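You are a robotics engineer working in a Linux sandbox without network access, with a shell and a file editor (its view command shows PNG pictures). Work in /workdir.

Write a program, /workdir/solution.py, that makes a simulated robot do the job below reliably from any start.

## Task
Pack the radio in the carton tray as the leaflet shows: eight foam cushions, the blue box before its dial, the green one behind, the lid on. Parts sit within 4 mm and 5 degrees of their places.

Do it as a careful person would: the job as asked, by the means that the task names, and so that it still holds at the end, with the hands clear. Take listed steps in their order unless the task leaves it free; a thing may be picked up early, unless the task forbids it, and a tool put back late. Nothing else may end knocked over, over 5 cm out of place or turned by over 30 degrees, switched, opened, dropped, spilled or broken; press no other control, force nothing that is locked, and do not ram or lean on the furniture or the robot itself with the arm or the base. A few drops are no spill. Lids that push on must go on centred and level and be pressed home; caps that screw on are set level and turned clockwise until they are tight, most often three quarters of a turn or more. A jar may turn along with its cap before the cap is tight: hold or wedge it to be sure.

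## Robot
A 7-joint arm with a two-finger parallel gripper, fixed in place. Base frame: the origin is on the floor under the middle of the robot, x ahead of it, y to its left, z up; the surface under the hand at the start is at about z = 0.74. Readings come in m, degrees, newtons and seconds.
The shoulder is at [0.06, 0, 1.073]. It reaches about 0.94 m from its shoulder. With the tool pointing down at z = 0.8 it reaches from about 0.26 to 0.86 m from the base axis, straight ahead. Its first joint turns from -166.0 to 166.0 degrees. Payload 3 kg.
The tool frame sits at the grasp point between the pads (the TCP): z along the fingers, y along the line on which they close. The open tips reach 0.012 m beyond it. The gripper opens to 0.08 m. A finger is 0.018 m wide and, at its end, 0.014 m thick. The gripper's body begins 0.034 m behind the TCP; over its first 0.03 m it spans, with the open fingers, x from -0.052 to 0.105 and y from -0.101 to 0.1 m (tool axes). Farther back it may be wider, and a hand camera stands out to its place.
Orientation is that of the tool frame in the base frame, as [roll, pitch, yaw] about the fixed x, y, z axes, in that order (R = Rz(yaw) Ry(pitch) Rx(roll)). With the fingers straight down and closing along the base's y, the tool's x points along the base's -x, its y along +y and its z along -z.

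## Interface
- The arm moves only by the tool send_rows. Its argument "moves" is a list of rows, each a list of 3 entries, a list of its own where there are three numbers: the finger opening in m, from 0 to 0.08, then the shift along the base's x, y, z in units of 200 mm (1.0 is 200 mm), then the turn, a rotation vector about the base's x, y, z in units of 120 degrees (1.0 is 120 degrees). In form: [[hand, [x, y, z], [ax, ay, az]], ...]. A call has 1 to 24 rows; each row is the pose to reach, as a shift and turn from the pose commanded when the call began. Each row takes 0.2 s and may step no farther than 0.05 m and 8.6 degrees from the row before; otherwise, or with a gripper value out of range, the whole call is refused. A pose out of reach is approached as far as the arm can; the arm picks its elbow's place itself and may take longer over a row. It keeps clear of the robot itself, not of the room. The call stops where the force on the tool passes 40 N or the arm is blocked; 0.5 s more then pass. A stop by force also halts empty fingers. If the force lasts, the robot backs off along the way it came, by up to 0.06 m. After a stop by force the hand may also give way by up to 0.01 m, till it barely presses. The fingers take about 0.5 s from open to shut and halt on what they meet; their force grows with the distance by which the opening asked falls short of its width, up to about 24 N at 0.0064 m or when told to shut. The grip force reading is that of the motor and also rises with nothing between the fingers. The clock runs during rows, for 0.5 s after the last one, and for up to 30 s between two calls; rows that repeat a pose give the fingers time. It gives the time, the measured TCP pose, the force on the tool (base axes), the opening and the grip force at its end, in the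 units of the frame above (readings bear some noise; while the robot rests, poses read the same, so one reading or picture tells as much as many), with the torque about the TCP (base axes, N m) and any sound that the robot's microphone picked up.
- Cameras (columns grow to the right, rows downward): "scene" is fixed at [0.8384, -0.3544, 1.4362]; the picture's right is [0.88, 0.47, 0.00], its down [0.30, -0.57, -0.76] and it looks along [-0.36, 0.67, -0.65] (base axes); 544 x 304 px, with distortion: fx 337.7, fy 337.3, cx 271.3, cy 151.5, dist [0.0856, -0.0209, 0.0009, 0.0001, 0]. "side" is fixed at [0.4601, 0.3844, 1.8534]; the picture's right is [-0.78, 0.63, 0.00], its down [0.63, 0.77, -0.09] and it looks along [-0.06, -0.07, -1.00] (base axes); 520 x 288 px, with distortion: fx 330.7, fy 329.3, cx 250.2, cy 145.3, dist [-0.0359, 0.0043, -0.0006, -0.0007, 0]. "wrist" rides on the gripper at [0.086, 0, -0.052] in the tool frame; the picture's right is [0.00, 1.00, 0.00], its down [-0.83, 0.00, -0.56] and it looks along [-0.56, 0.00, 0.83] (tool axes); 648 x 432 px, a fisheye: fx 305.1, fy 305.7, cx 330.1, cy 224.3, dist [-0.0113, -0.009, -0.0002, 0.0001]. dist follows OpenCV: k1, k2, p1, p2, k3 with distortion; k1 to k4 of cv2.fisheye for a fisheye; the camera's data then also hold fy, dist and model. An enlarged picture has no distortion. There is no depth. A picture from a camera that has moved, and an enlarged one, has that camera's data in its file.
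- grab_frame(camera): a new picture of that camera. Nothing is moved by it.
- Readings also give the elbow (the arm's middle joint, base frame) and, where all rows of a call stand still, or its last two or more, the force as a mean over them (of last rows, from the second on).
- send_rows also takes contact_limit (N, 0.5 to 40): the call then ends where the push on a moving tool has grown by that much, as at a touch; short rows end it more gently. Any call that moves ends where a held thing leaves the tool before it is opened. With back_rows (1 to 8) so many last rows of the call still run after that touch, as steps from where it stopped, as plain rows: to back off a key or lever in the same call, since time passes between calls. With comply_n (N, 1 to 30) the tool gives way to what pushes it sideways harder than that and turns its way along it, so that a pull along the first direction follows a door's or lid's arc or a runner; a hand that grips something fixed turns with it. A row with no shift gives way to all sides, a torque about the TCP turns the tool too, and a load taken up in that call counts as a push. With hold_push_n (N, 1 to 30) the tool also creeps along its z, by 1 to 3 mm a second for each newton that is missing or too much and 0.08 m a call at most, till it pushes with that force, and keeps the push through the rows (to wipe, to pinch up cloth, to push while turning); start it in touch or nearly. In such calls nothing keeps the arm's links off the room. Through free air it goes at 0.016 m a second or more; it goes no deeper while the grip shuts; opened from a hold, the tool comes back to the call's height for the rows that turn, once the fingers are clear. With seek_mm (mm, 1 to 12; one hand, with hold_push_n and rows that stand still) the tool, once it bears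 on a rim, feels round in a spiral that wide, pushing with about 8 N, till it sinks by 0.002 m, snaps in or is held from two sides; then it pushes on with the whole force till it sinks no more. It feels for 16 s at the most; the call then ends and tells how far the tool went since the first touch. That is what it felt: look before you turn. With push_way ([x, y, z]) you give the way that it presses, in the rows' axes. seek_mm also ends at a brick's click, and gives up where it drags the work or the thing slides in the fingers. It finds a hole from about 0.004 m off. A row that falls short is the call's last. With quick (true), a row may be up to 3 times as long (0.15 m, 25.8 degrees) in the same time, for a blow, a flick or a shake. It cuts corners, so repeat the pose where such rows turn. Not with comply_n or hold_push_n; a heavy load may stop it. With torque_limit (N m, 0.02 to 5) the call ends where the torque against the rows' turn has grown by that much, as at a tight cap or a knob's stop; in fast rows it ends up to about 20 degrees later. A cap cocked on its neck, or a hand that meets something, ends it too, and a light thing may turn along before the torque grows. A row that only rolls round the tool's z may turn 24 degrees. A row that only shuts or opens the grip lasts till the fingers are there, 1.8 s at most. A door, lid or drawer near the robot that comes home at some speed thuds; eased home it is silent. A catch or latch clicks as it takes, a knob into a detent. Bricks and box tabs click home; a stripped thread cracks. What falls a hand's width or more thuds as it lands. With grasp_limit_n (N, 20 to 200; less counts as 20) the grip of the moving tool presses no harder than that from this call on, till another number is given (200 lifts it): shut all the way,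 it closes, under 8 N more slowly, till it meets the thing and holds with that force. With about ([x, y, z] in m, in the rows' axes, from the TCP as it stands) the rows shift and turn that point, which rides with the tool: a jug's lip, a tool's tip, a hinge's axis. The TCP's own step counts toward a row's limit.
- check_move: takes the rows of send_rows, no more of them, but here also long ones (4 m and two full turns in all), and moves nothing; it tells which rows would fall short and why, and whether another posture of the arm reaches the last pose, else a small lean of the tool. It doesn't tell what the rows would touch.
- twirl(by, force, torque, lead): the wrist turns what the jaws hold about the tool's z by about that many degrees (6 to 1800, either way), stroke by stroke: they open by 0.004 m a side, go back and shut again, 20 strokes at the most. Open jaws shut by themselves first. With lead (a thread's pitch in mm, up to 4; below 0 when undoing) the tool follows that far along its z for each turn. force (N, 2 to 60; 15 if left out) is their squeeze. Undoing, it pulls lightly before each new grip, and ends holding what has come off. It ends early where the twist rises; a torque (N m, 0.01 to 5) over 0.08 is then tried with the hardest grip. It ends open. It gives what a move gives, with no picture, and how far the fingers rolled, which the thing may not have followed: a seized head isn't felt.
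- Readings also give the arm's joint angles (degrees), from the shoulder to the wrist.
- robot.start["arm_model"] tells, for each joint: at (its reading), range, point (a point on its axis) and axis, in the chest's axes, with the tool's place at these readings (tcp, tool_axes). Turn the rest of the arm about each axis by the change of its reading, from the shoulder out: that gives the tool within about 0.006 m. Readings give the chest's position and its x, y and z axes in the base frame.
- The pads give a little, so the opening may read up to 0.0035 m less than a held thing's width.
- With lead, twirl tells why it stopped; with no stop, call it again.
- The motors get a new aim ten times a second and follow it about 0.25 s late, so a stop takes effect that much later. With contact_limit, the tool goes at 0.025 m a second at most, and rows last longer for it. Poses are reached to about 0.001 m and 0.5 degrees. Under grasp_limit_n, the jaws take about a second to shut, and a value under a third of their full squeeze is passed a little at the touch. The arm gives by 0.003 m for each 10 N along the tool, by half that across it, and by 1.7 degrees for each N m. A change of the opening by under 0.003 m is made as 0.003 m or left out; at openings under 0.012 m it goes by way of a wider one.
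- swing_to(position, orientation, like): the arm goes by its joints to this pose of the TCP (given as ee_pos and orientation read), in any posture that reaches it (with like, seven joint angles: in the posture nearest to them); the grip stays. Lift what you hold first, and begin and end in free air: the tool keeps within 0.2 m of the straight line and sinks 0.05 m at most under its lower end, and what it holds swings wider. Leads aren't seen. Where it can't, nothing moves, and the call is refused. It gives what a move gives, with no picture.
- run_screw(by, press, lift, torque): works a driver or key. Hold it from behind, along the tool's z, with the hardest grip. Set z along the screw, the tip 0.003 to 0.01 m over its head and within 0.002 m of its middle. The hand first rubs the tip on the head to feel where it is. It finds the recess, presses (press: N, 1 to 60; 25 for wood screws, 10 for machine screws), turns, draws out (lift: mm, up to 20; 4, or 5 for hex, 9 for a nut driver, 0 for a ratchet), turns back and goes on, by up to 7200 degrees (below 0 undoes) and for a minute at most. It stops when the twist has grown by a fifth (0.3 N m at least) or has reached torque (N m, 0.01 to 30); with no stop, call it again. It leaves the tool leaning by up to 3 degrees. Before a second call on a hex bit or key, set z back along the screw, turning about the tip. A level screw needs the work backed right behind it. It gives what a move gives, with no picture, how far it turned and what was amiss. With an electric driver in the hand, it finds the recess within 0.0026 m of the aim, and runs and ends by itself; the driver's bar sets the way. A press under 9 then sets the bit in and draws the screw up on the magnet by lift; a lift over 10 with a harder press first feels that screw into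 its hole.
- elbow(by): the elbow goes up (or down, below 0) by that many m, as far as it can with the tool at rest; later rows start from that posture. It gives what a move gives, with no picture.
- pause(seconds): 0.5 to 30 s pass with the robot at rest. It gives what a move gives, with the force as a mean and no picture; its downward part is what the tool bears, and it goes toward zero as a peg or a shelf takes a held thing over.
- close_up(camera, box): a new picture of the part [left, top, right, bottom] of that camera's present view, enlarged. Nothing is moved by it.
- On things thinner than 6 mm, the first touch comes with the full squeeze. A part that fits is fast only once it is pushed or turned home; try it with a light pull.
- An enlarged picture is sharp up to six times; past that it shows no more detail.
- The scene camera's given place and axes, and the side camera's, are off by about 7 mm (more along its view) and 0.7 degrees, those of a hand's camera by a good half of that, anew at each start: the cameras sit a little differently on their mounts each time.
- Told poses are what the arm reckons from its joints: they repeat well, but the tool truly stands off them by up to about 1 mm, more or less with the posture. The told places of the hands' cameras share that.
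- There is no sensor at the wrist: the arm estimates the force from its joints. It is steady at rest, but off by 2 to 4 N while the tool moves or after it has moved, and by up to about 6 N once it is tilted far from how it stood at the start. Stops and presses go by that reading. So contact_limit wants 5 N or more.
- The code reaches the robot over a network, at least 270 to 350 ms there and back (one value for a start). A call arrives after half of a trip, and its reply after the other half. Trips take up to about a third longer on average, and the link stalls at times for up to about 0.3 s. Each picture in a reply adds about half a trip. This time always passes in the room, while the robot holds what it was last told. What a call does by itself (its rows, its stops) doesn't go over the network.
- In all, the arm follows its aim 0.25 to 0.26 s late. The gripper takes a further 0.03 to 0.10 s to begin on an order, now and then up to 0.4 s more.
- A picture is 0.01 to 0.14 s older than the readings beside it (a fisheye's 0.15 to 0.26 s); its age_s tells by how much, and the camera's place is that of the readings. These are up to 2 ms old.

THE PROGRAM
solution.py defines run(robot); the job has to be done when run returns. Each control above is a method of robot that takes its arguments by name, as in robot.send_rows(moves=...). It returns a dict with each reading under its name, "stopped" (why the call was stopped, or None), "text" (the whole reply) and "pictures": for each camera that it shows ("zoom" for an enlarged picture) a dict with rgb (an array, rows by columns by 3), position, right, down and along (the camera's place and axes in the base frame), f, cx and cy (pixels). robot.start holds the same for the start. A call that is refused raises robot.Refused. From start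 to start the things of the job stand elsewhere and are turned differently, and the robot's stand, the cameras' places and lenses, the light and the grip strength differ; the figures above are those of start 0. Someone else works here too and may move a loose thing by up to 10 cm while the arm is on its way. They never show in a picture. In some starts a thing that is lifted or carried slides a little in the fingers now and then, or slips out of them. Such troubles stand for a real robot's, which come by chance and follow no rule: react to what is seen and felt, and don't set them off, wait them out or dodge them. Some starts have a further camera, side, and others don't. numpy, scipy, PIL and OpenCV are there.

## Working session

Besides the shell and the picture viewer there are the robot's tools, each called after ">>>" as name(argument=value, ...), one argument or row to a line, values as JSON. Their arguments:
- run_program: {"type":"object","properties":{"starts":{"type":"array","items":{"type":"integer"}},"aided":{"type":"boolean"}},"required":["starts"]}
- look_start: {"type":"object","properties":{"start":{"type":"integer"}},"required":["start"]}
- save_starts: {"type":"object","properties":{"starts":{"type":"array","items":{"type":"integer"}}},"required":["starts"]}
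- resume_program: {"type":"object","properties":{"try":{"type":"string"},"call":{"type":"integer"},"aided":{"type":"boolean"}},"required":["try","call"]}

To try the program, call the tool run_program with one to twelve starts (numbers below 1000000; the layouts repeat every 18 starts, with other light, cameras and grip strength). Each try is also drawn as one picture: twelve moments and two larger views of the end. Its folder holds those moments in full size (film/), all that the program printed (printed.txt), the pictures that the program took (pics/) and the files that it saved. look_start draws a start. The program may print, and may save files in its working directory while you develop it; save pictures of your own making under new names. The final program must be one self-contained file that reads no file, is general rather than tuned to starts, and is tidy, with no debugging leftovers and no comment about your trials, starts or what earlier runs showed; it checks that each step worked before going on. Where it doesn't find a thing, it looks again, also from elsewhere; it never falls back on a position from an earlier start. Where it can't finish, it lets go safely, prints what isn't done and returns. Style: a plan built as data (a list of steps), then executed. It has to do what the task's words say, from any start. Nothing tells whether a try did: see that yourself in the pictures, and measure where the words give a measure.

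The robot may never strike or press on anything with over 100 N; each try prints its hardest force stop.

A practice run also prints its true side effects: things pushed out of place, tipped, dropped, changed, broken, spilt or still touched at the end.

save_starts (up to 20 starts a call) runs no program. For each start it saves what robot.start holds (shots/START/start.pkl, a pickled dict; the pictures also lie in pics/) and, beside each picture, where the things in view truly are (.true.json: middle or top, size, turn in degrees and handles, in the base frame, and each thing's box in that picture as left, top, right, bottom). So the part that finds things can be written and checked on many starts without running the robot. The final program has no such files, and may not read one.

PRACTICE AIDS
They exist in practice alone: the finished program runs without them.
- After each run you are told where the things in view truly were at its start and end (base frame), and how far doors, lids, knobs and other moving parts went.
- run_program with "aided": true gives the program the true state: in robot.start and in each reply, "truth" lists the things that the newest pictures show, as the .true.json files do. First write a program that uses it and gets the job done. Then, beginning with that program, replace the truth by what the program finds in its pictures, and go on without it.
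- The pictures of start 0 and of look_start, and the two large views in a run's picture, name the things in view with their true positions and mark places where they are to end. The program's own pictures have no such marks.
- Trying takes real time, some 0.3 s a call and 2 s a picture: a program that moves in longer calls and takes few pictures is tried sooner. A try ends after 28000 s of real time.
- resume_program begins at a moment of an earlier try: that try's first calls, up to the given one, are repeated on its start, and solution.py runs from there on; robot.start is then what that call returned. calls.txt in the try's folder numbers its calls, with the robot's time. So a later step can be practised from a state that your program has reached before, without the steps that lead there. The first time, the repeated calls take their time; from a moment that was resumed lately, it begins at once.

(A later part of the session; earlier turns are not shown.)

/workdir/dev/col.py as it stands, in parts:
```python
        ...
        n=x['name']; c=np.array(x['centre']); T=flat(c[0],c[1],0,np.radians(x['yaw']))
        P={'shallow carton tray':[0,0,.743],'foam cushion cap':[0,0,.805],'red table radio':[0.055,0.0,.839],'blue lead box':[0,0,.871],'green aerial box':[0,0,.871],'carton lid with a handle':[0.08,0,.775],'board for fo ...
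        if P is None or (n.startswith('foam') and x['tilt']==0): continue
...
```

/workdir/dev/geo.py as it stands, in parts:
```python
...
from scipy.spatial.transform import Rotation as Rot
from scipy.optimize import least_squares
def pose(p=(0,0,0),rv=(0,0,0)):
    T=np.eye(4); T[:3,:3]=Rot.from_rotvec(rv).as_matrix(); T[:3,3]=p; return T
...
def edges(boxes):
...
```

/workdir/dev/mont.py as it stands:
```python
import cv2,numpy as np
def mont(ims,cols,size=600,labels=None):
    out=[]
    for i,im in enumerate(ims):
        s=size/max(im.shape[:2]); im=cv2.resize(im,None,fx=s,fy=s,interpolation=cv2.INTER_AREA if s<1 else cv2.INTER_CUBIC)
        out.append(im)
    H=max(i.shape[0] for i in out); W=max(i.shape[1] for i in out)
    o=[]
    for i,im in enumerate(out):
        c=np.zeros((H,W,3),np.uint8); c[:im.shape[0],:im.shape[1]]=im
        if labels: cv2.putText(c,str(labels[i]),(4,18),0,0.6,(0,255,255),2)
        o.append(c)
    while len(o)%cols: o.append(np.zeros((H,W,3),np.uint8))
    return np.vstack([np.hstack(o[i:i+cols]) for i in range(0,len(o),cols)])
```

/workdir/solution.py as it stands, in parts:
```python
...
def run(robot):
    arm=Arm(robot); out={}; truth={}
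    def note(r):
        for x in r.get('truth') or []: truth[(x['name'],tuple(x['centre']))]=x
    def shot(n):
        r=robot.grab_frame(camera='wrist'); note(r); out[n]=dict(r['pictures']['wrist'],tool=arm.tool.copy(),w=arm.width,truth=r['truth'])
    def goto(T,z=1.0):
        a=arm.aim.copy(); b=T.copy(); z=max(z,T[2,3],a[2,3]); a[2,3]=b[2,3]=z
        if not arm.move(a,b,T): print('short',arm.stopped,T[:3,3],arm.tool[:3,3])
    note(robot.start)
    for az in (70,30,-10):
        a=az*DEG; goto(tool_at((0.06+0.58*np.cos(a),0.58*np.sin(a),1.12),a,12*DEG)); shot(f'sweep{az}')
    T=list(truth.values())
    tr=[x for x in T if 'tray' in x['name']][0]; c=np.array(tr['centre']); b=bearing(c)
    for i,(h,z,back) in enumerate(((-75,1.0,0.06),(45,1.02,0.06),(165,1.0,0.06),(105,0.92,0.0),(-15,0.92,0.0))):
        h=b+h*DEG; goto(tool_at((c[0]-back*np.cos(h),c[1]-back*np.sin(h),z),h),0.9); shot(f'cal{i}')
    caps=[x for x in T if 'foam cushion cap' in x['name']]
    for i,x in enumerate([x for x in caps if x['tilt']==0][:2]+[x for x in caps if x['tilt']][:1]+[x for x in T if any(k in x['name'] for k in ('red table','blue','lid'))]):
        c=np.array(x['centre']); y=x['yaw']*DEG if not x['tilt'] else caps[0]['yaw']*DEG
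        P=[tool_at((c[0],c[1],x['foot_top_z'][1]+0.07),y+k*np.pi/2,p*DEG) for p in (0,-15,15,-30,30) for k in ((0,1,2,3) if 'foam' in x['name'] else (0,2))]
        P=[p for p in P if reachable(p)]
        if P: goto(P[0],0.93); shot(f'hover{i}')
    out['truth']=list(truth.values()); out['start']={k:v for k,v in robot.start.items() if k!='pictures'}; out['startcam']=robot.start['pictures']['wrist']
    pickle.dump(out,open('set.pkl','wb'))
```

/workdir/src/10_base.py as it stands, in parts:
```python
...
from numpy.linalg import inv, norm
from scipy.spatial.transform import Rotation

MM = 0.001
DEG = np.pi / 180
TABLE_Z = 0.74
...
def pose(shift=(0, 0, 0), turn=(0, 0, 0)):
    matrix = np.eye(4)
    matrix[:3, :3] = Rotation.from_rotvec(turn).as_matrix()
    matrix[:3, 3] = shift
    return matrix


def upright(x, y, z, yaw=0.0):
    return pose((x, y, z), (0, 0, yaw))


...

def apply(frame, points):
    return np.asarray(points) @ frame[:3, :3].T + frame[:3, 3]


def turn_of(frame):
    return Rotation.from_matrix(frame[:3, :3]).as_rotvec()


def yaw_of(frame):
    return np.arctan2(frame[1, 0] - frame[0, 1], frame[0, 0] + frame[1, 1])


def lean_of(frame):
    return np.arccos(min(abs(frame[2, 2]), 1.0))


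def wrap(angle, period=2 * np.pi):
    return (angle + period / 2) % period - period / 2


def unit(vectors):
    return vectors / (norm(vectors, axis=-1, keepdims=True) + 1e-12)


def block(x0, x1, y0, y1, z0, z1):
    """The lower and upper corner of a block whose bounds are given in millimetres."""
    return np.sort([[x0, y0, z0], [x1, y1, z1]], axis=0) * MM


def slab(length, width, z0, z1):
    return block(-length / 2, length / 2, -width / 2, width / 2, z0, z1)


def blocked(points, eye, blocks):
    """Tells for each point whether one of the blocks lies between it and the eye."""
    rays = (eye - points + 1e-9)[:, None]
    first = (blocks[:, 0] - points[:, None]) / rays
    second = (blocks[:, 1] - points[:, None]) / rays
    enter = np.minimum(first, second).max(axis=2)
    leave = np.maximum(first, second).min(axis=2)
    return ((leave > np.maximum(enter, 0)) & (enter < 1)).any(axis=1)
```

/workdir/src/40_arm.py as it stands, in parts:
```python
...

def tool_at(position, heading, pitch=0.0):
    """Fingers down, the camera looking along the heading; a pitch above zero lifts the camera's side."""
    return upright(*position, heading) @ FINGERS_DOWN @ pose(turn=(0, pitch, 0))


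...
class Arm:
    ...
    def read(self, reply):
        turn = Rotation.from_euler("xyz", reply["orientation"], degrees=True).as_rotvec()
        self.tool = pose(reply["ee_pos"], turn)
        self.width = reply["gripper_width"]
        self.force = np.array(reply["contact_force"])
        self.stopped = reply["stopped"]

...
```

View /workdir/v/a.png

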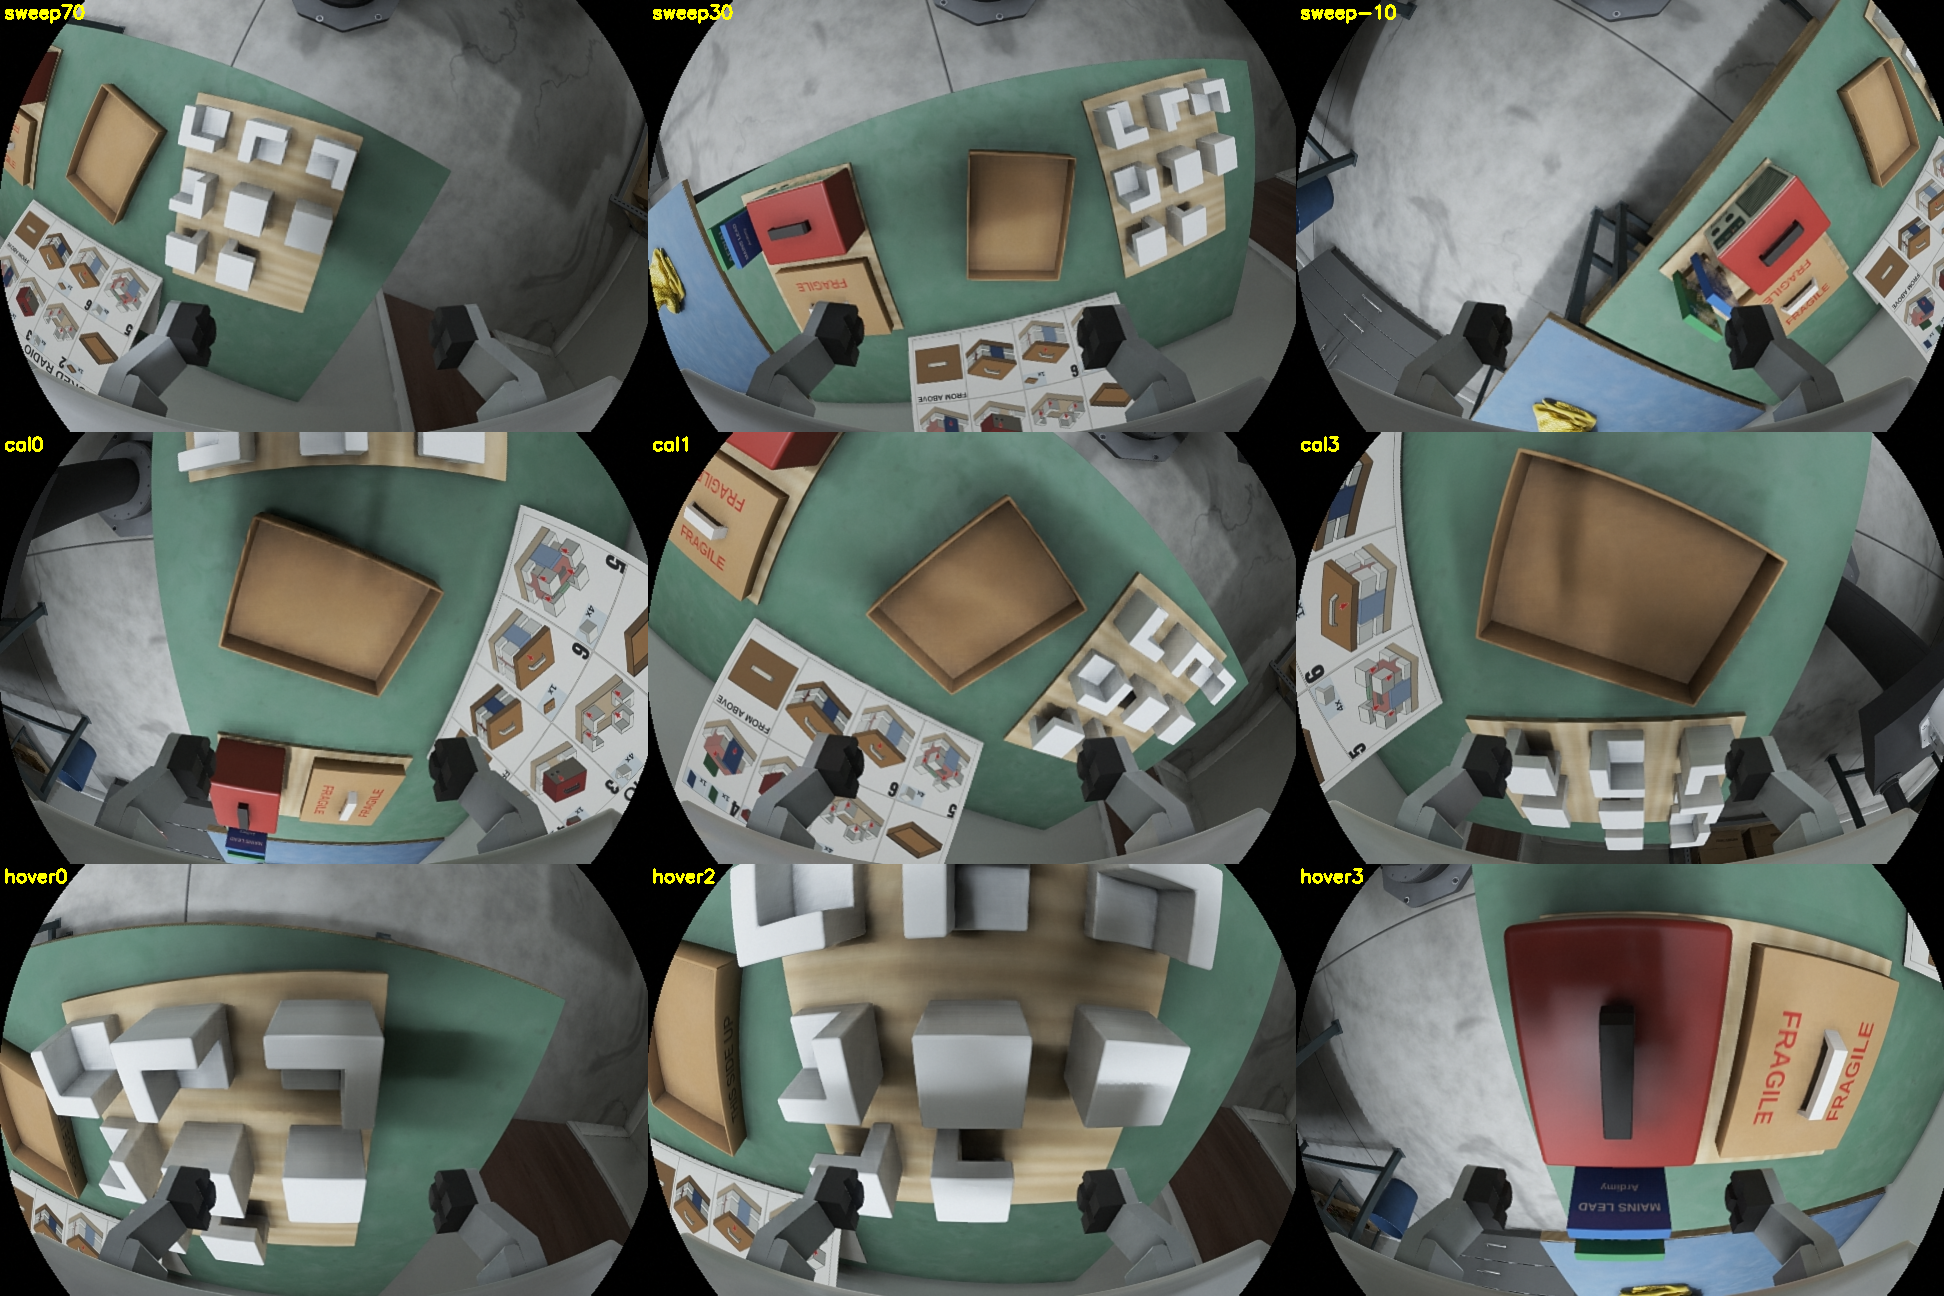

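```bash
cd /workdir && python - <<'E'
import sys,pickle; sys.path.insert(0,'dev')
from mont import *
d=pickle.load(open('runs/004_start0/model_shots.pkl','rb'))
print(type(d), list(d)[:60] if isinstance(d,dict) else len(d))
print(pickle.load(open('dev/par2.pkl','rb')))
im=cv2.imread('v/radio.png'); print(im.shape)
cv2.imwrite('v/a.png',cv2.resize(im,None,fx=0.7,fy=0.7,interpolation=cv2.INTER_AREA))
E
cat dev/m2.py; cat runs/008_start7/calls.txt | head -8
```

```text
<class 'dict'> ['capup_120', 'capdn_120', 'capup_60', 'capdn_60', 'capup_0', 'capdn_0', 'capup_-60', 'capdn_-60', 'tray_-120', 'tray_-60', 'tray_0', 'tray_60', 'tray_120', 'tray_175', 'radio_130', 'radio_70', 'radio_10', 'radio_-50', 'radio_-110', 'lid_-60', 'lid_0', 'lid_60', 'box_130', 'box_70', 'box_10', 'box_-50']
{'cx': np.float64(-0.44618039186900144), 'cy': np.float64(-1.468012938018219), 'cz': np.float64(-4.983671707257614), 'ax': np.float64(0.23661771343818738), 'ay': np.float64(-0.3190241810107269), 'az': np.float64(-0.33235633270074805), 'tx': np.float64(510.446157021161), 'ty': np.float64(380.35215581530264), 'ta': np.float64(82.75591472406856), 'tl': np.float64(203.9925516644175), 'tw': np.float64(153.87182546790373), 'th': np.float64(33.33866116767502), 'tt': np.float64(2.5581167992412017), 'tf': np.float64(3.4224246113440917), 'ux': np.float64(328.42200488934463), 'uy': np.float64(493.27011908097967), 'ua': np.float64(-132.63658531630625), 'dx': np.float64(396.3856671790489), 'dy': np.float64(566.6088786792551), 'da': np.float64(-132.6931224921499), 'cs': 56, 'cw': np.float64(17.845350931401807), 'cr': np.float64(1.6884443721553446), 'rx': np.float64(565.4409812171978), 'ry': np.float64(142.55836699722968), 'ra': np.float64(37.073399626340304), 'rl': np.float64(160.16795194919675), 'rw': np.float64(110.23385574207005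), 'rh': np.float64(89.34322142401113), 'rr': np.float64(4.823737680101959), 'hl': 66, 'hw': np.float64(15.84177288315159), 'hh': np.float64(105.99225868044175), 'lx': np.float64(757.769709402914), 'ly': np.float64(223.13020263894865), 'la': np.float64(-46.51810950434781), 'll': np.float64(206.96665879728744), 'lw': np.float64(156.6862720391115), 'lh': np.float64(25.92179511642379), 'kl': 68, 'kw': np.float64(16.796490611938072), 'kh': np.float64(46.48935622339779), 'bx': np.float64(682.489790743417), 'by': np.float64(41.40098437603039), 'ba': np.float64(43.50350726226644), 'gx': np.float64(712.893659194937), 'gy': np.float64(9.475303404846743), 'ga': np.float64(43.63548989629621), 'bl': np.float64(76.07003998491932), 'bw': np.float64(14.941243244635379), 'bh': np.float64(119.64125865663107)}
(1800, 1800, 3)
import sys; sys.path.insert(0,'dev')
from measure import *
par.update(pickle.load(open('dev/par.pkl','rb')))
K=lambda n:[k for k in d if k.startswith(n)]
par.update(cw=18,rh=90,rr=4,lh=22,kl=68,kw=14,hl=66)
solve(par,'cx cy cz ax ay az tx ty ta ux uy ua dx dy da cw cr tl tw th tt tf'.split(),K('tray')+K('cap'),[5,3,3,3])
solve(par,'rx ry ra rl rw rh rr hw hh'.split(),K('radio'),[8,6,4,3,3])
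solve(par,'lx ly la ll lw lh kw kh'.split(),K('lid'),[12,10,5,3,3])
solve(par,'bx by ba gx gy ga bl bw bh'.split(),K('box'),[6,4,3])
pickle.dump(par,open('dev/par2.pkl','wb'))
draw(par,['tray_60','capup_120','radio_70','radio_-50','lid_60','box_70'],'v/a.png')
1 5.5 s send_rows
2 7.8 s send_rows
3 8.2 s grab_frame
4 12.2 s send_rows
5 12.5 s grab_frame
6 16.5 s send_rows
7 16.9 s grab_frame
8 21.9 s send_rows
```

View /workdir/v/a.png

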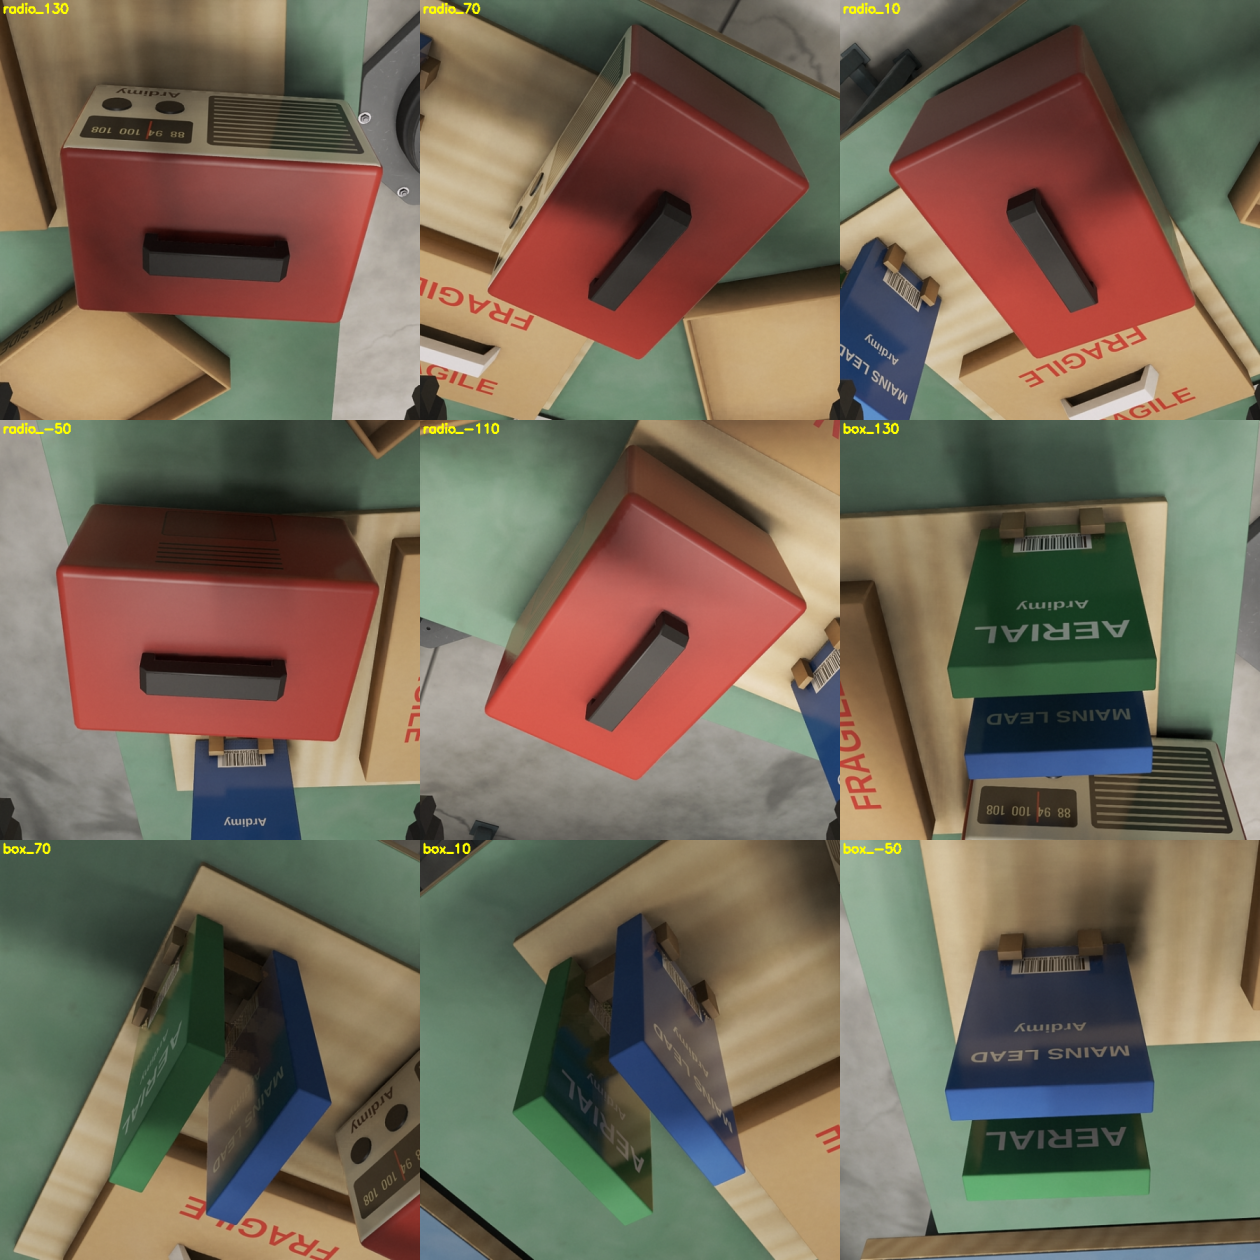

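```bash
cd /workdir && python - <<'E'
import re
s=open('src/10_base.py').read()
s=s.replace("from scipy.spatial.transform import Rotation","from scipy.optimize import least_squares\nfrom scipy.spatial.transform import Rotation")
s=s.replace('''def blocked(points''','''def inside(points, blocks):
    points = points[..., None, :]
    return ((points > blocks[:, 0]) & (points < blocks[:, 1])).all(axis=-1).any(axis=-1)


def blocked(points''')
s=s.replace('''def apply(frame''','''def nudged(frame, about, change):
    """The frame after a change (shift, turn) that is given in the axes of the frame about."""
    return about @ pose(change[:3], change[3:]) @ inv(about) @ frame


def apply(frame''')
open('src/10_base.py','w').write(s)
E
cat > src/20_shapes.py <<'E'
# ---------------------------------------------------------------- the parts

Edges = namedtuple("Edges", "points along first second convex")


def edges_of(blocks, spacing):
    """Points on the edges of joined blocks, with each edge's direction and its two faces' normals."""
    quadrants = np.array(list(itertools.product((-1, 1), repeat=2)))
    found = []
    for (low, high), axis, corner in itertools.product(blocks, range(3), quadrants):
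        axes = np.roll(np.eye(3), -axis, axis=0)
        count = int((high - low)[axis] / spacing)
        for number in range(count):
            point = low + (high - low) * (0.5 + np.r_[(number + 0.5) / count - 0.5, corner / 2] @ axes)
            solid = inside(point + 0.1 * MM * quadrants @ axes[1:], blocks)
            if solid.sum() in (1, 3):
                convex = solid.sum() == 1
                outward = -quadrants[solid][0] if convex else quadrants[~solid][0]
                found.append((point, axes[0], outward[0] * axes[1], outward[1] * axes[2], convex))
    return Edges(*map(np.array, zip(*found)))


class Shape:
    """A kind of part: blocks in a frame whose origin is in the middle of its underside.

    Its colour is a range of log(red / green) and one of log(blue / green). It looks the same from above
    after a turn by its period.
    """

    def __init__(self, name, blocks, colour, rounding=0.4, period=180, handle=()):
        self.name = name
        self.blocks = np.array([*blocks, *handle])
        self.size = np.ptp(np.concatenate(blocks), axis=0)
        self.height = self.blocks[:, 1, 2].max()
        self.colour = np.array(colour).T
        self.period = period * DEG
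        self.edges = edges_of(self.blocks, norm(self.size) / 30)
        self.rounding = np.where(self.edges.points[:, 2] < self.size[2] + MM, rounding * MM, 0) * self.edges.convex


def cap_blocks(plate, walls):
    return [slab(56, 56, *plate), block(-28, -10, -28, 28, *walls), block(-10, 28, -28, -10, *walls)]


def tray_blocks(length, width, wall, height):
    x, y = length / 2 - wall, width / 2 - wall
    ends = [block(side * x, side * length / 2, -width / 2, width / 2, 3, height) for side in (-1, 1)]
    sides = [block(-x, x, side * y, side * width / 2, 3, height) for side in (-1, 1)]
    return [slab(length, width, 0, 3)] + ends + sides


CARTON = ((0.07, 0.4), (-0.6, -0.2))
FOAM = ((-0.07, 0.07), (-0.1, 0.06))
TRAY = Shape("tray", tray_blocks(204, 154, 2.7, 33.6), CARTON)
LOW_CAP = Shape("cushion that opens upward", cap_blocks((0, 18), (18, 56)), FOAM, rounding=1.7, period=360)
HIGH_CAP = Shape("cushion that opens downward", cap_blocks((38, 56), (0, 38)), FOAM, rounding=1.7, period=90)
RADIO = Shape("radio", [slab(160, 110, 0, 90)], ((0.4, 1.6), (-0.4, 0.1)), rounding=5, handle=[slab(66, 16, 98, 106)])
BLUE_BOX = Shape("blue box", [slab(76, 15, 0, 120)], ((-1.4, -0.15), (0.2, 1.2)))
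GREEN_BOX = Shape("green box", [slab(76, 15, 0, 120)], ((-1.3, -0.33), (-0.9, -0.2)))
LID = Shape("lid", [slab(207, 157, 0, 26)], CARTON, handle=[slab(68, 16.5, 39, 47)])
CAPS = (LOW_CAP, HIGH_CAP)


@dataclass(eq=False)
class Part:
    shape: Shape
    pose: np.ndarray

    @property
    def top(self):
        return apply(self.pose, (0, 0, self.shape.height))


def hand_blocks(opening):
    """Both fingers, the gripper's body and the camera, in the tool's frame."""
    half = opening / MM / 2
    tips = [block(-9.5, 9.5, side * half, side * (half + 14), -10, 12) for side in (-1, 1)]
    roots = [block(-11, 11, side * half, side * (half + 27), -34, -10) for side in (-1, 1)]
    return np.array(tips + roots + [block(-52, 35, -102, 102, -100, -34), block(35, 105, -22, 22, -100, -34)])


E
cat > src/30_vision.py <<'E'
# ---------------------------------------------------------------- seeing

Sight = namedtuple("Sight", "points pixels normals blur")
Fit = namedtuple("Fit", "pose score count")
BLURS = (4.0, 2.0, 1.0)


def freedom(shift, turn):
    """How far a pose may be off: millimetres along and degrees about each axis."""
    return np.r_[np.multiply(shift, MM), np.multiply(turn, DEG)]


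def sample(image, pixels):
    places = pixels.reshape(-1, pixels.shape[-2], 2).astype(np.float32)
    values = cv2.remap(image, places, None, cv2.INTER_LINEAR, borderMode=cv2.BORDER_REPLICATE)
    return values.reshape(pixels.shape[:-1] + image.shape[2:])


def doubled(normals):
    """Directions at twice their angle, so that opposite ones are alike."""
    return np.stack([normals[..., 0] ** 2 - normals[..., 1] ** 2, 2 * normals[..., 0] * normals[..., 1]], axis=-1)


def hue_of(rgb):
    logs = np.log(rgb + 12)
    return logs[..., [0, 2]] - logs[..., [1]]


def likeness(rgb, shape):
    """1 where the colour is the shape's, falling to 0 for other colours."""
    hue = hue_of(rgb)
    return np.clip(1 - norm(hue - np.clip(hue, *shape.colour), axis=-1) / 0.06, 0, 1).astype(np.float32)


def grain_of(rgb):
    """The doubled normal of the edge at each pixel: of length 1 at a clear edge, short in a plain area."""
    layers = np.dstack([np.log(rgb.mean(axis=2) + 30), 1.5 * hue_of(cv2.GaussianBlur(rgb, None, 0.8))])
    slopes = np.stack([cv2.Sobel(layers, -1, 1, 0), cv2.Sobel(layers, -1, 0, 1)], axis=-1) / 8
    return doubled(slopes).sum(axis=2) / ((slopes ** 2).sum(axis=(2, 3))[..., None] + 0.015 ** 2)


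def told_pose(picture):
    axes = np.column_stack([picture["right"], picture["down"], picture["along"]])
    return pose(picture["position"], Rotation.from_matrix(axes).as_rotvec())


class View:
    """A picture of the wrist camera, which is told to sit at mount on the tool and is off that by skew."""

    def __init__(self, picture, opening, mount, skew):
        self.rgb = cv2.GaussianBlur(picture["rgb"].astype(np.float32), None, 0.6)
        self.focus = np.array([picture["f"], picture["fy"]])
        self.centre = np.array([picture["cx"], picture["cy"]])
        self.bend = np.r_[picture["dist"][3::-1], 1]
        self.told = told_pose(picture)
        self.camera = self.told @ skew
        self.tool = self.told @ inv(mount)
        self.hand = hand_blocks(opening)[:-1]
        grain = grain_of(self.rgb)
        self.grain = {blur: cv2.GaussianBlur(grain, None, blur) for blur in BLURS}

    def project(self, points, camera=None):
        local = apply(inv(self.camera if camera is None else camera), points)
        angle = np.arctan2(norm(local[..., :2], axis=-1), local[..., 2]).clip(max=1.3)
        return self.centre + self.focus * unit(local[..., :2]) * (angle * np.polyval(self.bend, angle ** 2))[..., None]

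    def shows(self, points, parts=()):
        """Which points are in the picture, hidden neither by the hand nor by one of the parts."""
        pixels = self.project(points)
        shown = ((pixels > 4) & (pixels < np.subtract(self.rgb.shape[1::-1], 5))).all(axis=1)
        shown &= norm((pixels - self.centre) / self.focus, axis=1) < 56 * DEG
        for frame, blocks in [(self.tool, self.hand)] + [(part.pose, part.shape.blocks) for part in parts]:
            back = inv(frame)
            shown[shown] = ~blocked(apply(back, points[shown]), apply(back, self.camera[:3, 3]), blocks)
        return shown

    def sight(self, part, others):
        """The part's edge points that are in view; a rounded edge is seen where the line of sight grazes it."""
        points, along, first, second, convex = part.shape.edges
        rays = apply(inv(part.pose), self.camera[:3, 3]) - points
        facing = np.column_stack([(unit(rays) * first).sum(axis=1), (unit(rays) * second).sum(axis=1)])
        outline = convex & (facing.prod(axis=1) < 0)
        outward = unit(np.where(outline[:, None], abs(facing[:, 1:]) * first + abs(facing[:, :1]) * second,
                                first + second))
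        seen = outline | (facing.min(axis=1) > 0.05)
        seen &= self.shows(apply(part.pose, points + 0.2 * MM * (first + second)), [part, *others])
        points = (points + part.shape.rounding[:, None] * (outward - first - second))[seen]
        pixels = self.project(apply(part.pose, points))
        ways = unit(self.project(apply(part.pose, points + MM * along[seen])) - pixels)
        blur = 0.5 * part.shape.rounding * ~outline * self.focus[0] / norm(rays, axis=1)
        return Sight(points, pixels, ways[:, ::-1] * (1, -1), blur[seen])

    def agreement(self, sight, blur=BLURS[-1], shifts=0):
        """For each point, how well the picture has an edge there that runs the right way."""
        if not len(sight.points):
            return np.zeros(0)
        return (sample(self.grain[blur], sight.pixels + shifts) * doubled(sight.normals)).sum(axis=-1)

    def snap(self, sight, reach):
        """Moves the sight's pixels across their edges onto the picture's; drops those that meet none."""
        steps = np.arange(-reach - 1, reach + 1.1, 0.5)
        across = sight.pixels[:, None] + steps[:, None] * sight.normals[:, None]
        ways = sight.normals[:, None, ::-1] * (1, -1)
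        lines = np.mean([sample(self.rgb, across + side * ways) for side in (-3, -1.5, 0, 1.5, 3)], axis=0)
        slope = norm(lines[:, 2:] - lines[:, :-2], axis=-1) / (norm(lines.mean(axis=1), axis=-1)[:, None] + 50)
        before, here, after = slope[:, :-2], slope[:, 1:-1], slope[:, 2:]
        peaks = ((here >= before) & (here > after)) * here * np.exp(-2 * (steps[2:-2] / reach) ** 2)
        best = np.arange(len(peaks)), peaks.argmax(axis=1)
        offsets = steps[2:-2][best[1]] + 0.25 * ((after - before) / (abs(2 * here - before - after) + 1e-9))[best]
        met = peaks[best] > 0.01
        blur = np.hypot(sight.blur, 0.03 / (here[best] + 1e-9))
        return Sight(sight.points[met], (sight.pixels + offsets[:, None] * sight.normals)[met],
                     sight.normals[met], blur[met])

    def misfit(self, sight, part_pose, camera=None):
        gaps = self.project(apply(part_pose, sight.points), camera) - sight.pixels
        return (gaps * sight.normals).sum(axis=1) / np.hypot(0.8, sight.blur)


def best_change(errors, spread):
    """The change that makes the errors smallest, if it is expected to be of about the size of spread."""
    result = least_squares(lambda x: np.r_[errors(x * spread), x], np.zeros(len(spread)), loss="cauchy",
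                           diff_step=1e-4, xtol=1e-4, ftol=1e-4, max_nfev=25)
    return result.x * spread


def search(view, part, others, spread, about):
    """Tries many poses round the part's, ever closer to those that agree best with the picture."""
    sight = view.sight(part, others)
    if len(sight.points) < 12:
        return part.pose
    slopes = [view.project(apply(nudged(part.pose, about, change), sight.points)) - sight.pixels
              for change in np.diag(0.1 * spread)]
    slopes = 10 * np.reshape(slopes, (6, -1))
    pixels_per_unit = np.sqrt(((slopes.reshape(6, -1, 2) * sight.normals).sum(axis=2) ** 2).mean(axis=1)) + 1e-6
    random = np.random.default_rng(0)
    tries = np.vstack([np.zeros(6), random.normal(size=(1500, 6))])
    for blur in np.repeat(BLURS, 2):
        shifts = (tries @ slopes).reshape(len(tries), -1, 2)
        scores = view.agreement(sight, blur, shifts).mean(axis=1) - 0.003 * (tries ** 2).sum(axis=1)
        best = tries[np.argsort(-scores)[:30]]
        jitter = random.normal(size=(600, 6)) * np.minimum(0.6 * blur / pixels_per_unit, 0.4)
        tries = np.vstack([best, np.repeat(best, 20, axis=0) + jitter])
    return nudged(part.pose, about, best[0] * spread)


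def fit(view, part, others, spread, about=None):
    """The pose near the part's own that fits the picture best, with its score and its count of points in view."""
    about = part.pose if about is None else about
    found = Part(part.shape, search(view, part, others, spread, about))
    for reach in (4, 3, 2):
        sight = view.sight(found, others)
        if len(sight.points) < 12:
            return Fit(part.pose, 0.0, 0)
        sight = view.snap(sight, reach)
        local = inv(about) @ found.pose @ inv(part.pose) @ about
        so_far = np.r_[local[:3, 3], turn_of(local)]
        found.pose = nudged(part.pose, about, best_change(
            lambda change: view.misfit(sight, nudged(part.pose, about, change)), spread, so_far))
    scores = view.agreement(view.sight(found, others))
    return Fit(found.pose, scores.sum() / max(len(scores), 1), len(scores))


def spot(view, shape, count):
    """Likely poses of such a part on the table, found by its top face in a picture redrawn as from above."""
    step = max(shape.size[0] / 45, 2 * MM)
    level = TABLE_Z + 5 * MM + shape.size[2]
    eye, along = view.camera[:3, 3], view.camera[:3, 2]
    extent = np.arange(-1.1, 1.1, step / (eye[2] - level)) * (eye[2] - level)
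    x, y = np.meshgrid(*[extent + eye[axis] + along[axis] * (eye[2] - level) for axis in (0, 1)])
    places = np.dstack([x, y, np.full_like(x, level)])
    blurred = cv2.GaussianBlur(view.rgb, None, 0.3 * step * view.focus[0] / (eye[2] - level))
    above = sample(blurred, view.project(places))
    shown = view.shows(places.reshape(-1, 3)).reshape(x.shape).astype(np.float32)
    grain = cv2.GaussianBlur(grain_of(above), None, 1.0) * shown[..., None]
    layers = [grain[..., 0], grain[..., 1], likeness(above, shape) * shown]

    outline = abs(shape.edges.points[:, 2] - shape.size[2]) < 0.5 * MM
    radius = int(norm(shape.size[:2]) / 2 / step) + 1
    cells = np.dstack([*np.meshgrid(*[np.arange(-radius, radius + 1) * step] * 2), np.zeros((2 * radius + 1,) * 2)])
    yaws = np.arange(0, shape.period, 6 * DEG)
    scores = []
    for yaw in yaws:
        turn = upright(0, 0, 0, yaw)
        columns, rows = (apply(turn, shape.edges.points[outline])[:, :2] / step + radius).round().astype(int).T
        rim = np.zeros(cells.shape[:2] + (2,))
        np.add.at(rim, (rows, columns), -doubled(apply(turn, shape.edges.along[outline])) / outline.sum())
        face = (abs(apply(inv(turn), cells)[..., :2]) < shape.size[:2] / 2 - step).all(axis=-1)
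        first, second, colour = (cv2.filter2D(layer, -1, kernel, borderType=cv2.BORDER_CONSTANT)
                                 for layer, kernel in zip(layers, (rim[..., 0], rim[..., 1], face / face.sum())))
        scores.append((first + second) * colour)
    best, best_yaw = np.max(scores, axis=0), yaws[np.argmax(scores, axis=0)]
    poses = []
    while len(poses) < count and best.max() > 0.12:
        peak = np.unravel_index(best.argmax(), best.shape)
        poses.append(upright(x[peak], y[peak], level - shape.size[2], best_yaw[peak]))
        best[np.hypot(x - x[peak], y - y[peak]) < 0.4 * shape.size[1]] = 0
    return poses


E
python - <<'E'
s=open('/workdir/src/30_vision.py').read()
s=s.replace('''def best_change(errors, spread):
    """The change that makes the errors smallest, if it is expected to be of about the size of spread."""
    result = least_squares(lambda x: np.r_[errors(x * spread), x], np.zeros(len(spread)), loss="cauchy",
                           diff_step=1e-4, xtol=1e-4, ftol=1e-4, max_nfev=25)
''','''def best_change(errors, spread, first):
    """The change that makes the errors smallest, if it is expected to be of about the size of spread."""
    result = least_squares(lambda x: np.r_[errors(x * spread), x], first / spread, loss="cauchy",
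                           xtol=1e-4, ftol=1e-4, max_nfev=25)
''')
open('/workdir/src/30_vision.py','w').write(s)
E
cat > dev/lib.py <<'E'
import sys,pickle,time,glob,json
sys.path.insert(0,'/workdir/dev')
from mont import mont
exec(''.join(open(f).read() for f in sorted(glob.glob('/workdir/src/*.py'))))
np.set_printoptions(precision=2,suppress=True,linewidth=170)
KIND={'shallow carton tray':TRAY,'red table radio':RADIO,'blue lead box':BLUE_BOX,'green aerial box':GREEN_BOX,'carton lid with a handle':LID}
def true_parts(T):
    out=[]
    for x in T:
        if x['name']=='foam cushion cap':
            if x['tilt']<45: sh,yaw=LOW_CAP,x['yaw']
            else: sh,yaw=HIGH_CAP,x['yaw']+HIGH_OFF
        elif x['name'] in KIND: sh,yaw=KIND[x['name']],x['yaw']
        else: continue
        out.append(Part(sh,upright(x['centre'][0],x['centre'][1],x['foot_top_z'][0],yaw*DEG)))
    return out
HIGH_OFF=45
def draw(view,parts,scale=2,others=None,hand=False):
    im=cv2.resize(view.rgb.clip(0,255).astype(np.uint8)[...,::-1],None,fx=scale,fy=scale,interpolation=cv2.INTER_CUBIC)
    for p in parts:
        s=view.sight(p,[q for q in (others or parts) if q is not p]); a=view.agreement(s)
        for u,v in zip(s.pixels,a): cv2.circle(im,tuple(((u+0.5)*scale-0.5).round().astype(int).tolist()),1 if scale<2 else 2,(0,255,0) if v>0.4 else (0,0,255),-1)
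    if hand:
        e=edges_of(view.hand,0.002)
        for u in view.project(apply(view.tool,e.points)): cv2.circle(im,tuple(((u+0.5)*scale-0.5).round().astype(int).tolist()),1,(255,255,0),-1)
    return im
def load(s):
    d=pickle.load(open(f'/workdir/runs/008_start{s}/set.pkl','rb'))
    st=d['start']; tool=pose(st['ee_pos'],Rotation.from_euler('xyz',st['orientation'],degrees=True).as_rotvec())
    return d,inv(tool)@told_pose(d['startcam'])
def diff(a,b,period=2*np.pi):
    return np.r_[(a[:3,3]-b[:3,3])/MM,wrap(yaw_of(a)-yaw_of(b),period)/DEG,lean_of(a)/DEG]
E
cat > dev/t1.py <<'E'
from lib import *
ims=[]
for s in (7,22):
    d,mount=load(s); T=true_parts(d['truth'])
    for k in ('sweep70','sweep30','sweep-10'):
        t=time.time(); v=View(d[k],d[k]['w'],mount,np.eye(4)); found=[]
        for sh in (TRAY,RADIO,LID,BLUE_BOX,GREEN_BOX,LOW_CAP,HIGH_CAP):
            t0=time.time(); P=spot(v,sh,12 if sh in CAPS else 3); t1=time.time(); row=[]
            for p in P:
                f=fit(v,Part(sh,p),[],freedom((5,5,5),(.5,.5,3)))
                q=min([x for x in T if x.shape is sh or (sh in CAPS and x.shape in CAPS)],key=lambda x:norm(x.pose[:3,3]-f.pose[:3,3]))
                e=norm(q.pose[:3,3]-f.pose[:3,3])
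                row.append(f"{f.score:.2f}/{f.count}{'*' if e<0.015 and q.shape is sh else '+' if e<0.015 else ''}")
                if f.score>0.4: found.append(Part(sh,f.pose))
            print(s,k,sh.name[-8:],f'{t1-t0:.2f} {time.time()-t1:.2f}',' '.join(row))
        ims.append(draw(v,found,1,others=[None][:0] or None,hand=True))
cv2.imwrite('v/a.png',mont(ims,3,648))
E
python dev/t1.py
```

```text
7 sweep70 tray 0.32 0.21 0.85/248* 0.35/249 0.42/248
7 sweep70 radio 0.33 0.00 
7 sweep70 lid 0.30 0.13 0.76/153 0.31/153 0.23/153
7 sweep70 blue box 0.80 0.00 
7 sweep70 reen box 0.75 0.00 
7 sweep70 s upward 1.63 0.53 0.66/217* 0.63/192* 0.72/158* 0.67/190* 0.28/162 0.42/152 0.35/193+ 0.51/161 0.39/162+ 0.43/186+ 0.49/159+ 0.20/148
7 sweep70 downward 0.55 0.53 0.72/117* 0.74/117* 0.80/117* 0.64/150* 0.65/116+ 0.53/150+ 0.51/117 0.28/150 0.52/117 0.62/150 0.32/130 0.41/150+
7 sweep30 tray 0.26 0.18 0.89/202* 0.64/202 0.32/225
7 sweep30 radio 0.28 0.15 0.84/183* 0.58/171 0.82/155*
7 sweep30 lid 0.26 0.12 0.74/128 0.70/132 0.19/128
7 sweep30 blue box 0.73 0.15 0.57/129 0.57/129 0.56/129
7 sweep30 reen box 0.71 0.14 0.52/129* 0.50/101* 0.51/122*
7 sweep30 s upward 1.70 0.59 0.64/217* 0.65/192* 0.67/189* 0.31/159 0.31/189+ 0.66/161* 0.31/189+ 0.39/187+ 0.33/187+ 0.47/155+ 0.20/148 0.64/217*
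7 sweep30 downward 0.59 0.53 0.61/149* 0.64/149* 0.61/149* 0.64/149* 0.36/149 0.55/149+ 0.58/149+ 0.40/149 0.63/149+ 0.45/125 0.49/149+ 0.59/149+
7 sweep-10 tray 0.28 0.18 0.66/184 0.39/196 0.45/202
7 sweep-10 radio 0.31 0.14 0.84/153* 0.41/150 0.43/153
7 sweep-10 lid 0.26 0.08 0.58/112* 0.44/116
7 sweep-10 blue box 0.77 0.10 0.20/89 0.21/89 0.62/117*
7 sweep-10 reen box 0.76 0.10 0.66/129* 0.66/129* 0.66/129*
7 sweep-10 s upward 1.68 0.65 0.19/160 0.31/160 0.13/119 0.10/156 0.16/158 0.19/192 0.24/193 0.38/167 0.19/132 0.22/187 0.32/192 0.25/217
7 sweep-10 downward 0.58 0.54 0.33/117 0.51/149 0.33/116 0.36/116 0.26/150 0.38/120 0.17/149 0.25/116 0.30/114 0.27/117 0.18/99 0.28/153
22 sweep70 tray 0.25 0.19 0.83/249* 0.36/248 0.40/249
22 sweep70 radio 0.29 0.00 
22 sweep70 lid 0.25 0.13 0.76/153 0.26/153 0.35/153
22 sweep70 blue box 0.73 0.00 
22 sweep70 reen box 0.69 0.00 
22 sweep70 s upward 1.60 0.72 0.63/184* 0.65/192* 0.68/162* 0.76/136* 0.22/163 0.35/217+ 0.51/161 0.50/156+ 0.39/161+ 0.54/138+ 0.26/161 0.31/134
22 sweep70 downward 0.59 0.47 0.68/149* 0.77/117* 0.68/117* 0.66/116* 0.67/117+ 0.65/117+ 0.65/116+ 0.50/149+ 0.65/117+ 0.68/117* 0.29/118 0.24/120
22 sweep30 tray 0.28 0.23 0.85/230* 0.65/208 0.41/250
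22 sweep30 radio 0.30 0.15 0.83/183* 0.53/183 0.48/183
22 sweep30 lid 0.27 0.12 0.75/133 0.78/138* 0.45/153
22 sweep30 blue box 0.76 0.12 0.47/101 0.49/129* 0.47/101
22 sweep30 reen box 0.75 0.11 0.63/129* 0.63/129* 0.63/129*
22 sweep30 s upward 1.68 0.60 0.61/217* 0.60/158* 0.61/186* 0.27/187+ 0.30/173+ 0.19/148 0.36/156+ 0.38/152+ 0.44/128 0.32/115 0.23/130 0.22/161
22 sweep30 downward 0.59 0.60 0.56/149* 0.52/149* 0.53/149* 0.50/135* 0.53/149+ 0.51/149+ 0.36/116 0.51/149+ 0.32/149 0.48/149+ 0.40/149 0.49/89
22 sweep-10 tray 0.26 0.18 0.41/229 0.38/229 0.20/237
22 sweep-10 radio 0.29 0.14 0.81/183* 0.48/153 0.21/183
22 sweep-10 lid 0.27 0.11 0.51/133* 0.35/132
22 sweep-10 blue box 0.74 0.10 0.82/89* 0.81/89* 0.81/89*
22 sweep-10 reen box 0.74 0.10 0.66/129* 0.66/129* 0.66/129*
22 sweep-10 s upward 1.65 0.65 0.25/190 0.11/156 0.22/217 0.25/217 0.15/157 0.12/184 0.10/217 0.10/78 0.14/137 0.32/190 0.28/120 0.09/217
22 sweep-10 downward 0.54 0.57 0.42/116 0.26/149 0.25/117 0.29/149 0.24/113 0.42/149 0.19/116 0.27/117 0.25/150 0.21/117 0.37/135 0.09/185
```

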